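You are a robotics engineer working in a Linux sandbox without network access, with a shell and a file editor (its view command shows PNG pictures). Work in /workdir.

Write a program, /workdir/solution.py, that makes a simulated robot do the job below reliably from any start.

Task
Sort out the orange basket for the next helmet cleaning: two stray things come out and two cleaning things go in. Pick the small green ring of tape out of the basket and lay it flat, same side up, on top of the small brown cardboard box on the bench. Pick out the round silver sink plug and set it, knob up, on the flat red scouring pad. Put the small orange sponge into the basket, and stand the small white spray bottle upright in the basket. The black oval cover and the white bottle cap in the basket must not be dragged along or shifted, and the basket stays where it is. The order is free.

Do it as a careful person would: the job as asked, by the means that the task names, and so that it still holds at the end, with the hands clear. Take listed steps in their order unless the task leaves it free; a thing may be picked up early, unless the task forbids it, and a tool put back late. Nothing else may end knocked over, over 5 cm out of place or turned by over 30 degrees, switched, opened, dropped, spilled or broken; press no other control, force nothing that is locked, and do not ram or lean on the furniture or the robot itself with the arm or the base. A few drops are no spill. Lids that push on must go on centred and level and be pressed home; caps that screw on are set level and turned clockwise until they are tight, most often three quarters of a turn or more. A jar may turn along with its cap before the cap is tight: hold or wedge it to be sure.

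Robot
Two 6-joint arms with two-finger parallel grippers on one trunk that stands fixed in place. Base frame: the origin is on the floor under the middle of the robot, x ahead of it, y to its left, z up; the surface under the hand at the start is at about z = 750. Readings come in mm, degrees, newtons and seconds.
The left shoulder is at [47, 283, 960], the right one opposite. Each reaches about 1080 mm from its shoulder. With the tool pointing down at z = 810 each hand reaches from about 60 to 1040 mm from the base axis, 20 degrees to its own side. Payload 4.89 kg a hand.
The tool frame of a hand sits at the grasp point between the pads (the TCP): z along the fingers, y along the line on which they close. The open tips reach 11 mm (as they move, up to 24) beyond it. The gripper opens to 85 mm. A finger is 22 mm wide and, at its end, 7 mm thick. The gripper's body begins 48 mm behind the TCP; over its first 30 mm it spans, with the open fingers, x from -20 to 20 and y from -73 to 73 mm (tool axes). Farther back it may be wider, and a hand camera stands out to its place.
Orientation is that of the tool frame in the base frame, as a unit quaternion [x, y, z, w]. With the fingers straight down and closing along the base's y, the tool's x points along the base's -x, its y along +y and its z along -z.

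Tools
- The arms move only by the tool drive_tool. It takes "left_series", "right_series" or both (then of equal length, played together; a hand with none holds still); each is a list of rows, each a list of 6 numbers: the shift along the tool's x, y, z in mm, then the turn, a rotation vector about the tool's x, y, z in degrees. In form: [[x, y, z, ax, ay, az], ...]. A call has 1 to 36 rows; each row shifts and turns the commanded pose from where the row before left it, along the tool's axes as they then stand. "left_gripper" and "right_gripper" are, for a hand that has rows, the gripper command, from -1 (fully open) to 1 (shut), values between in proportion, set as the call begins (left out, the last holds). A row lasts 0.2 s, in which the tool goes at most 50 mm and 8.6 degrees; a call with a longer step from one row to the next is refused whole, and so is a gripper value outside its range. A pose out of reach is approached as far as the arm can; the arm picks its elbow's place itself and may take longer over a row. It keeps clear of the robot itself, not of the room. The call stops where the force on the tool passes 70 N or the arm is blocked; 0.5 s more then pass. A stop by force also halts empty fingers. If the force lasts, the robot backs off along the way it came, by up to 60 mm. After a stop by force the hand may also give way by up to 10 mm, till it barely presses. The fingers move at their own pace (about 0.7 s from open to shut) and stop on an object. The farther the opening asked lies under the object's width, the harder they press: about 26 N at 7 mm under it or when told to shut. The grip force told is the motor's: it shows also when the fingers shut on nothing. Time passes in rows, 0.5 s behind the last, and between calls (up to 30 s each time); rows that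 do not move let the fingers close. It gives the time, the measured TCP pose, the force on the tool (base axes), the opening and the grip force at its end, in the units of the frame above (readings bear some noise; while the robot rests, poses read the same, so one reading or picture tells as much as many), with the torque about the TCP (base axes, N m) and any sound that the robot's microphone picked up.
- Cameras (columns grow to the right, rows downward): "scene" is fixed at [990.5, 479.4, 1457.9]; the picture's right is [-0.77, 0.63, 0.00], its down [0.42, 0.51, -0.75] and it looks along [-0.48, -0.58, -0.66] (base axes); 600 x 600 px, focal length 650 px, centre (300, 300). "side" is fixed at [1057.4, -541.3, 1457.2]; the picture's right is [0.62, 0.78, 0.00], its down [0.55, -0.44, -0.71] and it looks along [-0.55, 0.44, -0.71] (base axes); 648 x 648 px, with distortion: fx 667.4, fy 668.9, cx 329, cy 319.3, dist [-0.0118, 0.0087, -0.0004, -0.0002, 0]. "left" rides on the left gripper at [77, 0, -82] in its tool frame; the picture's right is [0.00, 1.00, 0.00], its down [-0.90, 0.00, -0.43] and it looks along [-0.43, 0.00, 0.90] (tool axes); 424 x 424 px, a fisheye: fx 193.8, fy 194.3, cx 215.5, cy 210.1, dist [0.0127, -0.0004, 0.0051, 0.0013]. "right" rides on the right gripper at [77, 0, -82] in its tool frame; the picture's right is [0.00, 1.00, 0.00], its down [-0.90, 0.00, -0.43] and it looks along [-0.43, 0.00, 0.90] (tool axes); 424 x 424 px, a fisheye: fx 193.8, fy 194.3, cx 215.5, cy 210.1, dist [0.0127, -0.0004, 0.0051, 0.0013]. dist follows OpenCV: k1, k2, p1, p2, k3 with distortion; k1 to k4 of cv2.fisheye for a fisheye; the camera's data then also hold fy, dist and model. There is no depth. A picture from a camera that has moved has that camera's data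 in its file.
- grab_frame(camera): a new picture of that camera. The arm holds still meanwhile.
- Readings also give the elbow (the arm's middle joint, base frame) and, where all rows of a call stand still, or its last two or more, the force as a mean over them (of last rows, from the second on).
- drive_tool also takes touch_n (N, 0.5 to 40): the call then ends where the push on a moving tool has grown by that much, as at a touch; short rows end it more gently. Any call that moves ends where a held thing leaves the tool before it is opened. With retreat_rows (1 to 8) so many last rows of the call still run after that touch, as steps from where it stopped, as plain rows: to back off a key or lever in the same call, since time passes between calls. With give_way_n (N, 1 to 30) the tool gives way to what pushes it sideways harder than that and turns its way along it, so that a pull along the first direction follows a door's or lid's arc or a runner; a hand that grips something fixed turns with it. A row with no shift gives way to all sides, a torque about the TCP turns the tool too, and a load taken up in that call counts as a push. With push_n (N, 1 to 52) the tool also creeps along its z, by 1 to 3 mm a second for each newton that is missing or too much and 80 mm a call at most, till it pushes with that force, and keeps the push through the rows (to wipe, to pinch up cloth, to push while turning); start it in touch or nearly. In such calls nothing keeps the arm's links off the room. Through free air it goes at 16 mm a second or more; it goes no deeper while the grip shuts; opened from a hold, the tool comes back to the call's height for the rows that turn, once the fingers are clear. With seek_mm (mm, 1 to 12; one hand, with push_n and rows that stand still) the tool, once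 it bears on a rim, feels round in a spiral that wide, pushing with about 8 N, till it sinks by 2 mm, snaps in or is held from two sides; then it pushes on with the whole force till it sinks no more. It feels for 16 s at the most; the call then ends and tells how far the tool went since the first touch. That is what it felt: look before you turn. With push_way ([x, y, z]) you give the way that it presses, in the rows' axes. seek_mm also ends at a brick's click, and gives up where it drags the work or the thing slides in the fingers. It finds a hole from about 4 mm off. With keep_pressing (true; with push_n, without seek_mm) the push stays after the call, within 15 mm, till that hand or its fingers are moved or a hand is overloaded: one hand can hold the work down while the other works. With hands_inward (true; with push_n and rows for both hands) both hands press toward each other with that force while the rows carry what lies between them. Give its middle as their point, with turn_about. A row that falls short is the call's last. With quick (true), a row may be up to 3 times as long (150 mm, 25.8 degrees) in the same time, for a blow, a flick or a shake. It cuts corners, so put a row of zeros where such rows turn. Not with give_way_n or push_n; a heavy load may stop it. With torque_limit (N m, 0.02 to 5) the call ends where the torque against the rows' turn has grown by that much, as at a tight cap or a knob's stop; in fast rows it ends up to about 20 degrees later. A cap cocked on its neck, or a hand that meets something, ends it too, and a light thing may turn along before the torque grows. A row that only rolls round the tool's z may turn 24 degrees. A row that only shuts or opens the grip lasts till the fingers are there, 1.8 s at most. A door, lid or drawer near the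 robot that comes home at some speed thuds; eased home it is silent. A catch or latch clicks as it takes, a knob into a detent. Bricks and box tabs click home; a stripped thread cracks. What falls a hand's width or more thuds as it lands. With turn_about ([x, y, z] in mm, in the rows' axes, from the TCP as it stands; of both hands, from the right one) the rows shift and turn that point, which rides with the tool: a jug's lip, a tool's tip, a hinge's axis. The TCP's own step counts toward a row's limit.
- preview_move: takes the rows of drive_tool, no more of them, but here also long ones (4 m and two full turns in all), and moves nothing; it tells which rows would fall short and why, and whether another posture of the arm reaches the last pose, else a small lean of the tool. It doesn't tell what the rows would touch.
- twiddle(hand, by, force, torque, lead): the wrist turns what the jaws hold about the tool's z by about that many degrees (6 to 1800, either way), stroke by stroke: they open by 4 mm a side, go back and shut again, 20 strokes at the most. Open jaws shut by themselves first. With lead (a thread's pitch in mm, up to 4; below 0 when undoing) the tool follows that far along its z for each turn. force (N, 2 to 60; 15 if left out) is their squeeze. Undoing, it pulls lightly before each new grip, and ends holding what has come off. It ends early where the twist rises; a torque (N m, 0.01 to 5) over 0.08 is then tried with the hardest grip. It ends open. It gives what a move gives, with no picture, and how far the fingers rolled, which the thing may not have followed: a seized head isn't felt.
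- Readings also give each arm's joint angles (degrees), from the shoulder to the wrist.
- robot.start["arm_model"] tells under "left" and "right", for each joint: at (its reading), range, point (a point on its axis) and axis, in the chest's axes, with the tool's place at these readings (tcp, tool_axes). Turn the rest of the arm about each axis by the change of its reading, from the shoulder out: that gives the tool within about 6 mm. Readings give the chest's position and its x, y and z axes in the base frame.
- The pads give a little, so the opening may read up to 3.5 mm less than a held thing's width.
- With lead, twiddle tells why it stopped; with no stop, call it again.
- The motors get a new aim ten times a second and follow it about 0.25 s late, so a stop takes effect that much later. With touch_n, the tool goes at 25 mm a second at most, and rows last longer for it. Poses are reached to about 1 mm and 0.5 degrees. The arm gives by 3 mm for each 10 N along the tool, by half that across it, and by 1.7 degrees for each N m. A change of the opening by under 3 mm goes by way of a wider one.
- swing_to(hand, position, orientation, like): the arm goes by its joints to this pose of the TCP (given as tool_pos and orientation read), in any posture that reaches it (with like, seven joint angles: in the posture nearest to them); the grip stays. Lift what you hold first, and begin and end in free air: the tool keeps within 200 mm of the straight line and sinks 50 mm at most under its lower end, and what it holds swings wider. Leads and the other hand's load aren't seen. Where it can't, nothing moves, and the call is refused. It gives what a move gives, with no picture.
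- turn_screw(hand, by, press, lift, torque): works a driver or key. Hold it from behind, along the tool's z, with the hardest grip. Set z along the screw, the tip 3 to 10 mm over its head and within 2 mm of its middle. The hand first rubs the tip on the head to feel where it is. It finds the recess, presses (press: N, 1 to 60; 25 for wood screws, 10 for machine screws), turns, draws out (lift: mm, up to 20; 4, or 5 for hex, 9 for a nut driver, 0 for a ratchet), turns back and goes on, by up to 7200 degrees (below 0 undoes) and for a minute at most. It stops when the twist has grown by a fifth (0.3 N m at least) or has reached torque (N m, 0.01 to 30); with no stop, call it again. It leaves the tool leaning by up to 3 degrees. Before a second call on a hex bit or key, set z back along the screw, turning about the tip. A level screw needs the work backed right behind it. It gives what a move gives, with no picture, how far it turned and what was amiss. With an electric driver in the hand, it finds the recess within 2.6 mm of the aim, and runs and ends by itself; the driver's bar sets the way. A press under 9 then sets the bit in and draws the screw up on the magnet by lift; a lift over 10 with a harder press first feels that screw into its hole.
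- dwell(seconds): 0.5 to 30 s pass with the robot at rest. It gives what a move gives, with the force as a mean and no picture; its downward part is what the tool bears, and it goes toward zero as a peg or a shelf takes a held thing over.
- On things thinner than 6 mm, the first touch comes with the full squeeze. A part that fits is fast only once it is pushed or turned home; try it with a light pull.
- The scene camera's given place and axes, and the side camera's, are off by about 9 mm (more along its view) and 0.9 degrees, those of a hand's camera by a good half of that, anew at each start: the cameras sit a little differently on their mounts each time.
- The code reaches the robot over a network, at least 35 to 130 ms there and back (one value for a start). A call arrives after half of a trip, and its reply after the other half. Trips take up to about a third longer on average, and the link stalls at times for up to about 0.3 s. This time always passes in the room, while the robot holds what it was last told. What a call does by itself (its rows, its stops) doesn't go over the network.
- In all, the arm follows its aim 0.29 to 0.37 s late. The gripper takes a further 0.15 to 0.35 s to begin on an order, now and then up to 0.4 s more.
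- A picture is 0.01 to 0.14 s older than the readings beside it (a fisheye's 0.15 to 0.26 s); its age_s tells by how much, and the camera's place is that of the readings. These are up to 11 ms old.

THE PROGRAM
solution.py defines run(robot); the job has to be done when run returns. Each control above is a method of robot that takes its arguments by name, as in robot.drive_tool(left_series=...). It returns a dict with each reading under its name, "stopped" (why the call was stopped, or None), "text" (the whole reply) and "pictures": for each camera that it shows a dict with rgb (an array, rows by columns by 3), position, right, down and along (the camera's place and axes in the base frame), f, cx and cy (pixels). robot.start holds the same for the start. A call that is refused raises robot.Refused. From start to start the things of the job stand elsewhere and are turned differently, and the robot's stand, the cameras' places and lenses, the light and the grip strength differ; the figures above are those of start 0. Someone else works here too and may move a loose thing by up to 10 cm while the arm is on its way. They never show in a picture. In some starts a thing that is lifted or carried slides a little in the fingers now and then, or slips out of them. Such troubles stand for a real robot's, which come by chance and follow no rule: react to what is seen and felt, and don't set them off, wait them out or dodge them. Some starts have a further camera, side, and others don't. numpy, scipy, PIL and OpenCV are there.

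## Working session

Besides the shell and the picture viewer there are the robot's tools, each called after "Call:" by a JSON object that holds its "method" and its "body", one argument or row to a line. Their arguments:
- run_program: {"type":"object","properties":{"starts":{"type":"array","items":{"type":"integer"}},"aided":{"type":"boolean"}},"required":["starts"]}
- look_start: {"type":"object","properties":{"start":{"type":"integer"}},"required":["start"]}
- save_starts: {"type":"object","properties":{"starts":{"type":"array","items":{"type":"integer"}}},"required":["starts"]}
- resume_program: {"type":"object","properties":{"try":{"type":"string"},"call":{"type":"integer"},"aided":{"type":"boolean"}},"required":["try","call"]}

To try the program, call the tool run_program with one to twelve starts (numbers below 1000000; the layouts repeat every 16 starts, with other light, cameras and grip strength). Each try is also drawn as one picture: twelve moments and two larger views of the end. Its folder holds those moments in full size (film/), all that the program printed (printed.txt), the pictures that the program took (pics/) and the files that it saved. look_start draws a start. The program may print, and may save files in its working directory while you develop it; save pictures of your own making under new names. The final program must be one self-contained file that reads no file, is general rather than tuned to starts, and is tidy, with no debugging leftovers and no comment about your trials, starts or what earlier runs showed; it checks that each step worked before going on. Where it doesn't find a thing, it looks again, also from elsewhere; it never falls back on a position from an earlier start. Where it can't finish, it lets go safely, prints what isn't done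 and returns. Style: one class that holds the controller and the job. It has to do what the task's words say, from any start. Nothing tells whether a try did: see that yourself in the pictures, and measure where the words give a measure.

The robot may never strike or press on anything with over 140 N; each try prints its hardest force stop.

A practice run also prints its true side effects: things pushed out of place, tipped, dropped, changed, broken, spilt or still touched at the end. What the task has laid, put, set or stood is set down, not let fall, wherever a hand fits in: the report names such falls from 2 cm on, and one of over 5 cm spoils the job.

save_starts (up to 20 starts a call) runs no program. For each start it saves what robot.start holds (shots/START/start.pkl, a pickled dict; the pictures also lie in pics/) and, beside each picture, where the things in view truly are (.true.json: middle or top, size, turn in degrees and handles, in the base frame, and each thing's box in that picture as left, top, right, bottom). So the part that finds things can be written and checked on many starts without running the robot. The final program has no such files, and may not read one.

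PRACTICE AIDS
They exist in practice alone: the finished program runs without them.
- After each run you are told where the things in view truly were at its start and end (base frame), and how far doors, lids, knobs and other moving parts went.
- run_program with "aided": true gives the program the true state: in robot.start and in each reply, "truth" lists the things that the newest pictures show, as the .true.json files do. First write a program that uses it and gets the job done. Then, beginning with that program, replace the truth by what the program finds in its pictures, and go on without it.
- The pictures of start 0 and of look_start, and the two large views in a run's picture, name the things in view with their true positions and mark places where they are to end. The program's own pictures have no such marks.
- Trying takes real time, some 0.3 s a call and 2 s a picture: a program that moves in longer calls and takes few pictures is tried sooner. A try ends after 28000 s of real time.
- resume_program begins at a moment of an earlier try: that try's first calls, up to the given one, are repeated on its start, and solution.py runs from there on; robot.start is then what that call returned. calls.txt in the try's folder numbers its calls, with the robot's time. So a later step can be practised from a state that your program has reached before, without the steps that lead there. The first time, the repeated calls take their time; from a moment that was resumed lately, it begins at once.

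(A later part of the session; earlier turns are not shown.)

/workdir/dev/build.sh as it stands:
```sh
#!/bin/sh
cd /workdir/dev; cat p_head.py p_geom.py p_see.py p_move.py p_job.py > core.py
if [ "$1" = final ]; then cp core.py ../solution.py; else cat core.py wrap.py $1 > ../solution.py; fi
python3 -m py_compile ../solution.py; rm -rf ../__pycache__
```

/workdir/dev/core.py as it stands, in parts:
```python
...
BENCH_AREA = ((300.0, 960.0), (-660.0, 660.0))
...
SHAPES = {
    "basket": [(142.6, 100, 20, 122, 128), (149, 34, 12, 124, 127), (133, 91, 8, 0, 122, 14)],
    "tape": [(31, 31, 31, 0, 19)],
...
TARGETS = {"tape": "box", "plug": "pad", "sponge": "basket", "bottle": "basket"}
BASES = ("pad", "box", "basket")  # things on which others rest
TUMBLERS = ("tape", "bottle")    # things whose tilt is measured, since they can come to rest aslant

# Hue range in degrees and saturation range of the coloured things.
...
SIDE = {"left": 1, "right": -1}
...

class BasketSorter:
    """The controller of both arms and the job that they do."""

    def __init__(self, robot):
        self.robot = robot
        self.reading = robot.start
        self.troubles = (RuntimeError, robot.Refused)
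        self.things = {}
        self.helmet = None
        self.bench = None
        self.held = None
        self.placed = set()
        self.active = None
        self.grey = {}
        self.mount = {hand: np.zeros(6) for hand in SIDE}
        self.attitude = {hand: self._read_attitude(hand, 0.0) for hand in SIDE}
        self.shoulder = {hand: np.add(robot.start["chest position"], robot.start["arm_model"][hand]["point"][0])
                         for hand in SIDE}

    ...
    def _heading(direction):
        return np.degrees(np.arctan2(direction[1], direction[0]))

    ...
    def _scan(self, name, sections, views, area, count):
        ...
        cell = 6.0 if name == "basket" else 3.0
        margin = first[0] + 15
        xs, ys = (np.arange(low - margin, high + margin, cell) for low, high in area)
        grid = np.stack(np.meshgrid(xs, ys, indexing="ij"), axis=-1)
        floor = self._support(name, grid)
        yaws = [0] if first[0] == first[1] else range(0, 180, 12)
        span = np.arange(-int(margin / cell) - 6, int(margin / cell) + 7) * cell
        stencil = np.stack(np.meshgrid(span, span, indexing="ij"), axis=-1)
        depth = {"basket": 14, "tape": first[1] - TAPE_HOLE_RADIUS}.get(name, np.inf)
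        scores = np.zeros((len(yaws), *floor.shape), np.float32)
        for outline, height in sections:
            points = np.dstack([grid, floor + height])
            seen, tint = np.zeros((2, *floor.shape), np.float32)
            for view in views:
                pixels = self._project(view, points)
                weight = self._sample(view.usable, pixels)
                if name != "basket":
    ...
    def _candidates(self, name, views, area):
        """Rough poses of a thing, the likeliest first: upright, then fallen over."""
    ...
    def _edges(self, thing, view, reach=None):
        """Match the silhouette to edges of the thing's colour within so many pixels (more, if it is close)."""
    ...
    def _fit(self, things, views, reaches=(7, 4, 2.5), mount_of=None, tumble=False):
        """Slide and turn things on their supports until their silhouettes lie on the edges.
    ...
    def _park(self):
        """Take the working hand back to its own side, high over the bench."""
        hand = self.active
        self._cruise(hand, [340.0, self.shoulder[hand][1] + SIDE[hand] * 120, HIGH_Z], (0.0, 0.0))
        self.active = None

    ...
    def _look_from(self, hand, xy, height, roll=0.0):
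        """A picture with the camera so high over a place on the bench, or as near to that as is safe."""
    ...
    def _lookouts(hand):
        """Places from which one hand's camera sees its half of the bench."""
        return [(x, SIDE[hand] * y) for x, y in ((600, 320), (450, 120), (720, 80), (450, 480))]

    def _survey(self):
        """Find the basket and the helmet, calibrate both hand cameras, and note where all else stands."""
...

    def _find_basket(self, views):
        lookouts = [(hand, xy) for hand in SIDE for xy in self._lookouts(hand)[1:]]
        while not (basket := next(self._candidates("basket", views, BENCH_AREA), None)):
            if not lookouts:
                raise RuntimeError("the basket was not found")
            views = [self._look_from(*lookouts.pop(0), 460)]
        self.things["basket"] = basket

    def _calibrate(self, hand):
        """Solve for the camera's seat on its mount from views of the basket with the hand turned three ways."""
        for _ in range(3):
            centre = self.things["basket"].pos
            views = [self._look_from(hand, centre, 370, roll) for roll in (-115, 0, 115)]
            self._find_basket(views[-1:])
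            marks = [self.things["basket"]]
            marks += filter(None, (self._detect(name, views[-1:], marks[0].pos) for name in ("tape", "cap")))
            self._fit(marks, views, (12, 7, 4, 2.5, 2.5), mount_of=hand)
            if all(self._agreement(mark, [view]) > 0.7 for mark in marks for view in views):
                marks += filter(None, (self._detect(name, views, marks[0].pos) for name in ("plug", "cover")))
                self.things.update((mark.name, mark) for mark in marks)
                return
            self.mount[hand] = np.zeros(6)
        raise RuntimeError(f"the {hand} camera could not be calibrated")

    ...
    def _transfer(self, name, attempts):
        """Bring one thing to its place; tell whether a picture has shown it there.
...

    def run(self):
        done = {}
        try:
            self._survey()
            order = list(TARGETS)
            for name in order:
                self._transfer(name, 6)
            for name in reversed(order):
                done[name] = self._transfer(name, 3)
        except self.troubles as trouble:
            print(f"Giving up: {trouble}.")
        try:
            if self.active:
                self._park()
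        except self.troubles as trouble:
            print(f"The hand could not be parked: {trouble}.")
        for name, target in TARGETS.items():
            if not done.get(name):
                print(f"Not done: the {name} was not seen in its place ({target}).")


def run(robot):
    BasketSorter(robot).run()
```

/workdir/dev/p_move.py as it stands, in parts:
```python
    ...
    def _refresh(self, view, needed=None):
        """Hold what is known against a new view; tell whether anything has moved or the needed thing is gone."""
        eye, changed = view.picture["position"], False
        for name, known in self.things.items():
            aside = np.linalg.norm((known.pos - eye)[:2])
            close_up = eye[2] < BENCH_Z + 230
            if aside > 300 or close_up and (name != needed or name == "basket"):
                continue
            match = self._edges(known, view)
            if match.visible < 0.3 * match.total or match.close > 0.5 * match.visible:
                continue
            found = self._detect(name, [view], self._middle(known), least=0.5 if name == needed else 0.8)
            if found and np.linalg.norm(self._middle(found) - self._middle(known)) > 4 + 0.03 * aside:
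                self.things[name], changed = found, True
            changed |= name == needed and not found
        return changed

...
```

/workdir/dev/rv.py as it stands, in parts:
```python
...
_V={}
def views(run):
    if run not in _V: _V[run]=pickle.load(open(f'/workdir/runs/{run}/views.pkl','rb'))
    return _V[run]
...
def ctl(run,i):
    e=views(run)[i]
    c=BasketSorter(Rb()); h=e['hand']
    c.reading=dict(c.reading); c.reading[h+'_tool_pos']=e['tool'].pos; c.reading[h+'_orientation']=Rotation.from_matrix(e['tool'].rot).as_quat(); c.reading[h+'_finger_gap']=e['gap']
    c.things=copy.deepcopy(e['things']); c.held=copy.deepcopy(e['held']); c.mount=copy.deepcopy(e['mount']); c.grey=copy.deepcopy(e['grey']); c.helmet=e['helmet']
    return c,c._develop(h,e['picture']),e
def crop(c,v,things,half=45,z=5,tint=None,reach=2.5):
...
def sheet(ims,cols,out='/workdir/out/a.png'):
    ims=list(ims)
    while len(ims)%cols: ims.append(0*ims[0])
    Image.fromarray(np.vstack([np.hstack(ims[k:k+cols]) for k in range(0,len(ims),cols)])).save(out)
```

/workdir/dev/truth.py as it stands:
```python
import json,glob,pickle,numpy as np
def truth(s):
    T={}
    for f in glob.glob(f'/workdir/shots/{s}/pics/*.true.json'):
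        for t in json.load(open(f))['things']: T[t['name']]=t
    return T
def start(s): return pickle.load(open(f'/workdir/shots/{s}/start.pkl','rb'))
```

```bash
cd /workdir/dev; export OMP_NUM_THREADS=1; cat > cb.py <<'E'
import sys,glob,time,rv,core
from rv import *
src=open('core.py').read()
CL={}
for dep in ('14','30','50','np.inf'):
    ns={}; exec(src.replace('"basket": 14','"basket": '+dep),ns); CL[dep]=ns['BasketSorter']
R={k:[] for k in CL}
for d in sorted(glob.glob('../runs/0[01][0-9]_start*/views.pkl')):
    run=d.split('/')[2]
    if run[:3] not in sys.argv[1].split(','): continue
    V=views(run)
    for ids in ([0,1],[3],[4],[5],[6],[7],[8]):
        if 'basket' not in V[ids[-1]]['truth']: continue
        vs=[]
        for i in ids:
            c,v,e=ctl(run,i); vs.append(v)
        c.mount={h:np.zeros(6) for h in SIDE}
        T=e['truth']['basket']
        for k,C in CL.items():
            c.__class__=C
            t=next(c._candidates('basket',vs,BENCH_AREA))
            R[k].append((len(ids),np.linalg.norm(t.pos[:2]-T['centre'][:2]),abs((c._heading(t.rot[:,0])-T['yaw'])%180-90)))
    rv._V.clear()
for k,r in R.items():
    r=np.array(r)
    for m in (1,2):
        q=r[r[:,0]==m]; print(k,m,len(q),'pos',np.percentile(q[:,1],[50,95,99,100]).round(),'yaw',np.percentile(q[:,2],[50,95,99,100]).round())
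E
python3 cb.py 007,008,009,011,012
```

```text
14 1 216 pos [ 5. 12. 78. 90.] yaw [ 2.  6. 89. 89.]
14 2 32 pos [16. 53. 63. 66.] yaw [ 2. 88. 89. 89.]
30 1 216 pos [ 5. 16. 63. 82.] yaw [ 2.  6. 75. 89.]
30 2 32 pos [21. 58. 68. 71.] yaw [ 1. 88. 89. 89.]
50 1 216 pos [ 5. 15. 20. 75.] yaw [ 2.  6.  7. 87.]
50 2 32 pos [22. 59. 68. 71.] yaw [ 2. 88. 89. 89.]
np.inf 1 216 pos [ 5. 20. 70. 77.] yaw [ 2.  7. 89. 89.]
np.inf 2 32 pos [48. 73. 75. 75.] yaw [83. 89. 89. 89.]
```

```bash
cd /workdir/dev; export OMP_NUM_THREADS=1; cat > cb.py <<'E'
import sys,glob,time,rv,core
from rv import *
R=[]
for d in sorted(glob.glob('../runs/0[01][0-9]_start*/views.pkl')):
    run=d.split('/')[2]
    if run[:3] not in sys.argv[1].split(','): continue
    V=views(run)
    for ids in ([0,1],[3],[4],[5],[6],[7],[8]):
        if 'basket' not in V[ids[-1]]['truth']: continue
        vs=[]
        for i in ids:
            c,v,e=ctl(run,i); vs.append(v)
        c.mount={h:np.zeros(6) for h in SIDE}; c.things={}
        T=e['truth']['basket']; t0=time.time()
        cs=list(c._candidates('basket',vs,BENCH_AREA))
        for t in cs: c._fit([t],vs,(12,7))
        sc=[sum(c._edges(t,v,10).close for v in vs) for t in cs]
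        t=cs[int(np.argmax(sc))]
        R.append((len(ids),np.linalg.norm(t.pos[:2]-T['centre'][:2]),abs((c._heading(t.rot[:,0])-T['yaw'])%180-90),time.time()-t0))
        if R[-1][1]>25 or R[-1][2]>8: print(run,ids,np.round(R[-1]),sc)
    rv._V.clear()
r=np.array(R)
for m in (1,2):
    q=r[r[:,0]==m]; print(m,len(q),'pos',np.percentile(q[:,1],[50,95,99,100]).round(),'yaw',np.percentile(q[:,2],[50,95,99,100]).round(),q[:,3].mean())
E
python3 cb.py 007,008,009,011,012
```

```text
1 216 pos [ 5. 10. 14. 18.] yaw [0. 1. 3. 4.] 0.3271367108380353
2 32 pos [5. 7. 8. 8.] yaw [1. 2. 3. 3.] 0.4594362825155258
```

```bash
cd /workdir/dev; python3 - <<'E'
s=open('p_move.py').read()
old=s[s.index("    def _find_basket(self, views):"):s.index("    def _calibrate(self, hand):")]
new='''    def _find_basket(self, views):
        """Note roughly where the basket is; this needs no calibrated camera."""
        lookouts = [(hand, xy) for hand in SIDE for xy in self._lookouts(hand)[1:]]
        while not (guesses := list(self._candidates("basket", views, BENCH_AREA))):
            if not lookouts:
                raise RuntimeError("the basket was not found")
            views = [self._look_from(*lookouts.pop(0), 460)]
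        for guess in guesses:
            self._fit([guess], views, (12, 7))
        self.things["basket"] = max(guesses, key=lambda guess: sum(self._edges(guess, v, 10).close for v in views))

'''
s=s.replace(old,new)
open('p_move.py','w').write(s)

s=open('p_job.py').read()
old=s[s.index("    def run(self):"):s.index("def run(robot):")]
new='''    def run(self):
        done, homes = {}, {}
        try:
            self._survey()
            homes = {name: self.things[name].pos for name in STAYERS if name in self.things}
            for name in TARGETS:
                self._transfer(name, 6)
            for name in reversed(TARGETS):
                done[name] = self._transfer(name, 3)
        except self.troubles as trouble:
            print(f"Giving up: {trouble}.")
        try:
            if self.active:
                self._park()
        except self.troubles as trouble:
            print(f"The hand could not be parked: {trouble}.")
        for name, target in TARGETS.items():
            if not done.get(name):
                print(f"Not done: the {name} was not seen in its place ({target}).")
        for name, home in homes.items():
            if np.linalg.norm(self.things[name].pos - home) > 12:
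                print(f"Not done: the {name} has not stayed where it was.")


'''
s=s.replace(old,new)
open('p_job.py','w').write(s)

s=open('p_head.py').read()
s=s.replace('''BASES = ("pad", "box", "basket")  # things on which others rest
TUMBLERS = ("tape", "bottle")    # things whose tilt is measured, since they can come to rest aslant
''','''STAYERS = ("basket", "cover", "cap")  # things that must not shift
BASES = ("pad", "box", "basket")      # things on which others rest
TUMBLERS = ("tape", "bottle")         # things whose tilt is measured, since they can come to rest aslant
''')
s=s.replace("self.troubles = (RuntimeError, robot.Refused)","self.troubles = (RuntimeError, ValueError, cv2.error, robot.Refused)")
open('p_head.py','w').write(s)
E
./build.sh; awk 'length>120{print FILENAME": "FNR": "length}' core.py
python3 - <<'E'
import re,ast
s=open('/workdir/dev/core.py').read()
t=ast.parse(s)
names=[n.id for a in t.body if isinstance(a,ast.Assign) for x in a.targets for n in ast.walk(x) if isinstance(n,ast.Name)]
names+=[f.name for c in t.body if isinstance(c,ast.ClassDef) for f in c.body if isinstance(f,ast.FunctionDef)]
print([n for n in names if len(re.findall(r'\b'+n+r'\b',s))<2])
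for c in t.body:
  if isinstance(c,ast.ClassDef):
    for f in c.body:
        if isinstance(f,ast.FunctionDef):
            st={n.id for n in ast.walk(f) if isinstance(n,ast.Name) and isinstance(n.ctx,ast.Store)}|{a.arg for a in f.args.args}
            ld={n.id for n in ast.walk(f) if isinstance(n,ast.Name) and isinstance(n.ctx,ast.Load)}
            u=st-ld-{'_'}
            if u: print(f.name,u)
E
export OMP_NUM_THREADS=1 OPENBLAS_NUM_THREADS=1; for s in 4 5; do python3 mock.py $s 2>&1 | tail -3; done
```

```text
['__init__']
_scan {'score'}
4 {'tape': True, 'plug': True, 'sponge': True, 'bottle': True} minroom [ 0.6 25. ] calls 90 t 19
5 {'tape': True, 'plug': True, 'sponge': True, 'bottle': True} minroom [ 0.6 25. ] calls 93 t 16
```

```bash
cd /workdir/dev; export OMP_NUM_THREADS=1; python3 - <<'E'
from rv import *
ims=[]
for run in ('012_start109','012_start106'):
    L=open(f'../runs/{run}/dev.txt').read().split('\n')
    k=[i for i,l in enumerate(L) if 'CHANGED' in l][0]
    print('\n'.join(l[:120] for l in L[k-3:k+1]))
    i=int([l for l in L[:k] if ' look ' in l][-1].split()[3])
    c,v,e=ctl(run,i)
    for n,t in c.things.items():
        m=c._edges(t,v); print(n,round(np.linalg.norm((t.pos-v.picture['position'])[:2])),m.close,m.visible,m.total)
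    ims+= [cv2.resize(v.picture['rgb'],(450,450))]
    if run.endswith('109'): ims+=[crop(c,v,[c.things['cap'],c.things['plug']])]
sheet(ims,3)
E
```

```text
38 102.8   drive r 17 {} [767.1, -338.1, 940.0] gap 61.7 30.5 F [0.8, -0.1, -0.3] 
39 107.0 look 14 right [ 745. -264. 1022.]
39 107.0 detect cap ([557.2, -164.1, 754.0], -28, 'tilt', 0, 'err', [-9.8, 4.9]) 0.83
39 107.0 CHANGED box
basket 218 47 47 141
cap 202 16 36 50
plug 151 34 34 87
cover 309 0 0 87
box 75 103 103 148
pad 255 122 123 123
sponge 562 0 0 78
bottle 278 0 0 166
37 92.7   drive r 22 {} [705.8, -442.1, 866.8] gap 61.5 30.8 F [-0.3, -0.3, 0.1] 
38 97.8 look 14 right [ 630. -435.  949.]
38 97.8 detect box ([718.7, -454.9, 750.0], 84, 'tilt', 0, 'err', [-0.3, 0.1]) 1.0
38 97.8 CHANGED box
basket 390 14 15 148
cap 398 0 0 50
plug 385 0 0 99
cover 426 0 0 83
box 77 5 80 148
pad 88 86 94 123
sponge 639 0 0 78
bottle 740 0 0 173
```

View /workdir/out/a.png

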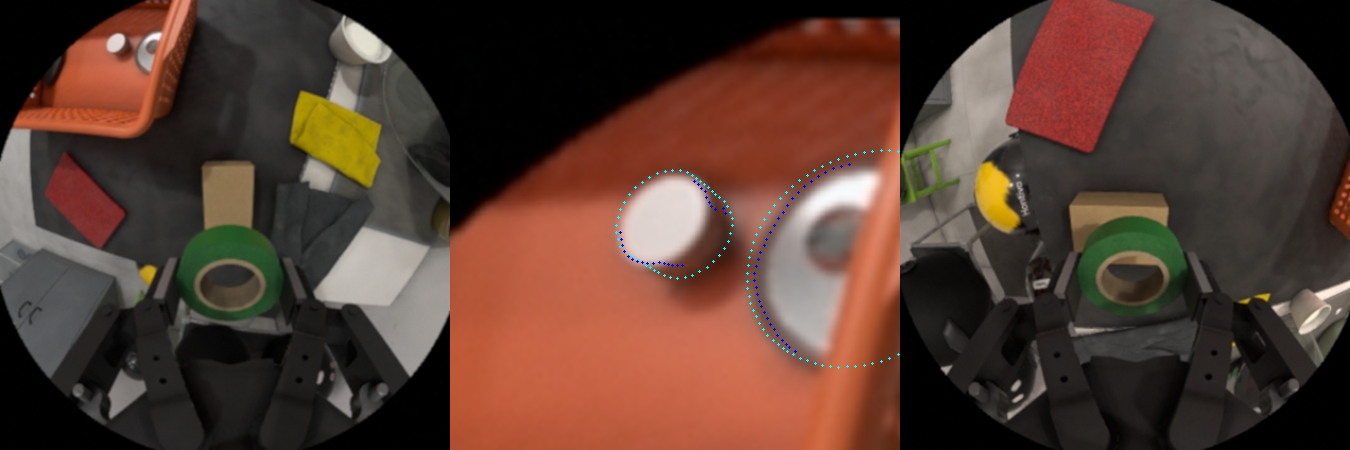

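```bash
cd /workdir/dev; grep "detect box" ../runs/012_start1*/dev.txt | awk -F'err' '{print substr($1,13,9),$2}' | awk '!s[$1]++' | tr '\n' ';'; python3 - <<'E'
s=open('p_move.py').read()
old='''            if aside > 300 or close_up and (name != needed or name == "basket"):
'''
new='''            if aside > (150 if name in ("cap", "cover") else 300) or close_up and (name != needed or name == "basket"):
'''
assert old in s
open('p_move.py','w').write(s.replace(old,new))
E
./build.sh final; awk 'length>120{print FILENAME": "FNR": "length}' ../solution.py; tail -5 ../solution.py
```

```text
start100/ ', [-0.5, -1.8]) 1.0;start101/ ', [0.4, 0.5]) 1.0;start102/ ', [0.7, -1.4]) 0.99;start103/ ', [-0.4, 1.1]) 0.88;start104/ ', [0.6, -1.4]) 1.0;start105/ ', [1.9, -0.2]) 0.9;start106/ ', [-12.4, 12.9]) 0.55;start107/ ', [1.3, 0.5]) 1.0;start108/ ', [-0.2, -0.1]) 0.83;start109/ ', [-0.8, 1.2]) 1.0;start110/ ', [-0.0, 0.7]) 1.0;start111/ ', [0.3, -1.0]) 0.97;                print(f"Not done: the {name} has not stayed where it was.")


def run(robot):
    BasketSorter(robot).run()
```

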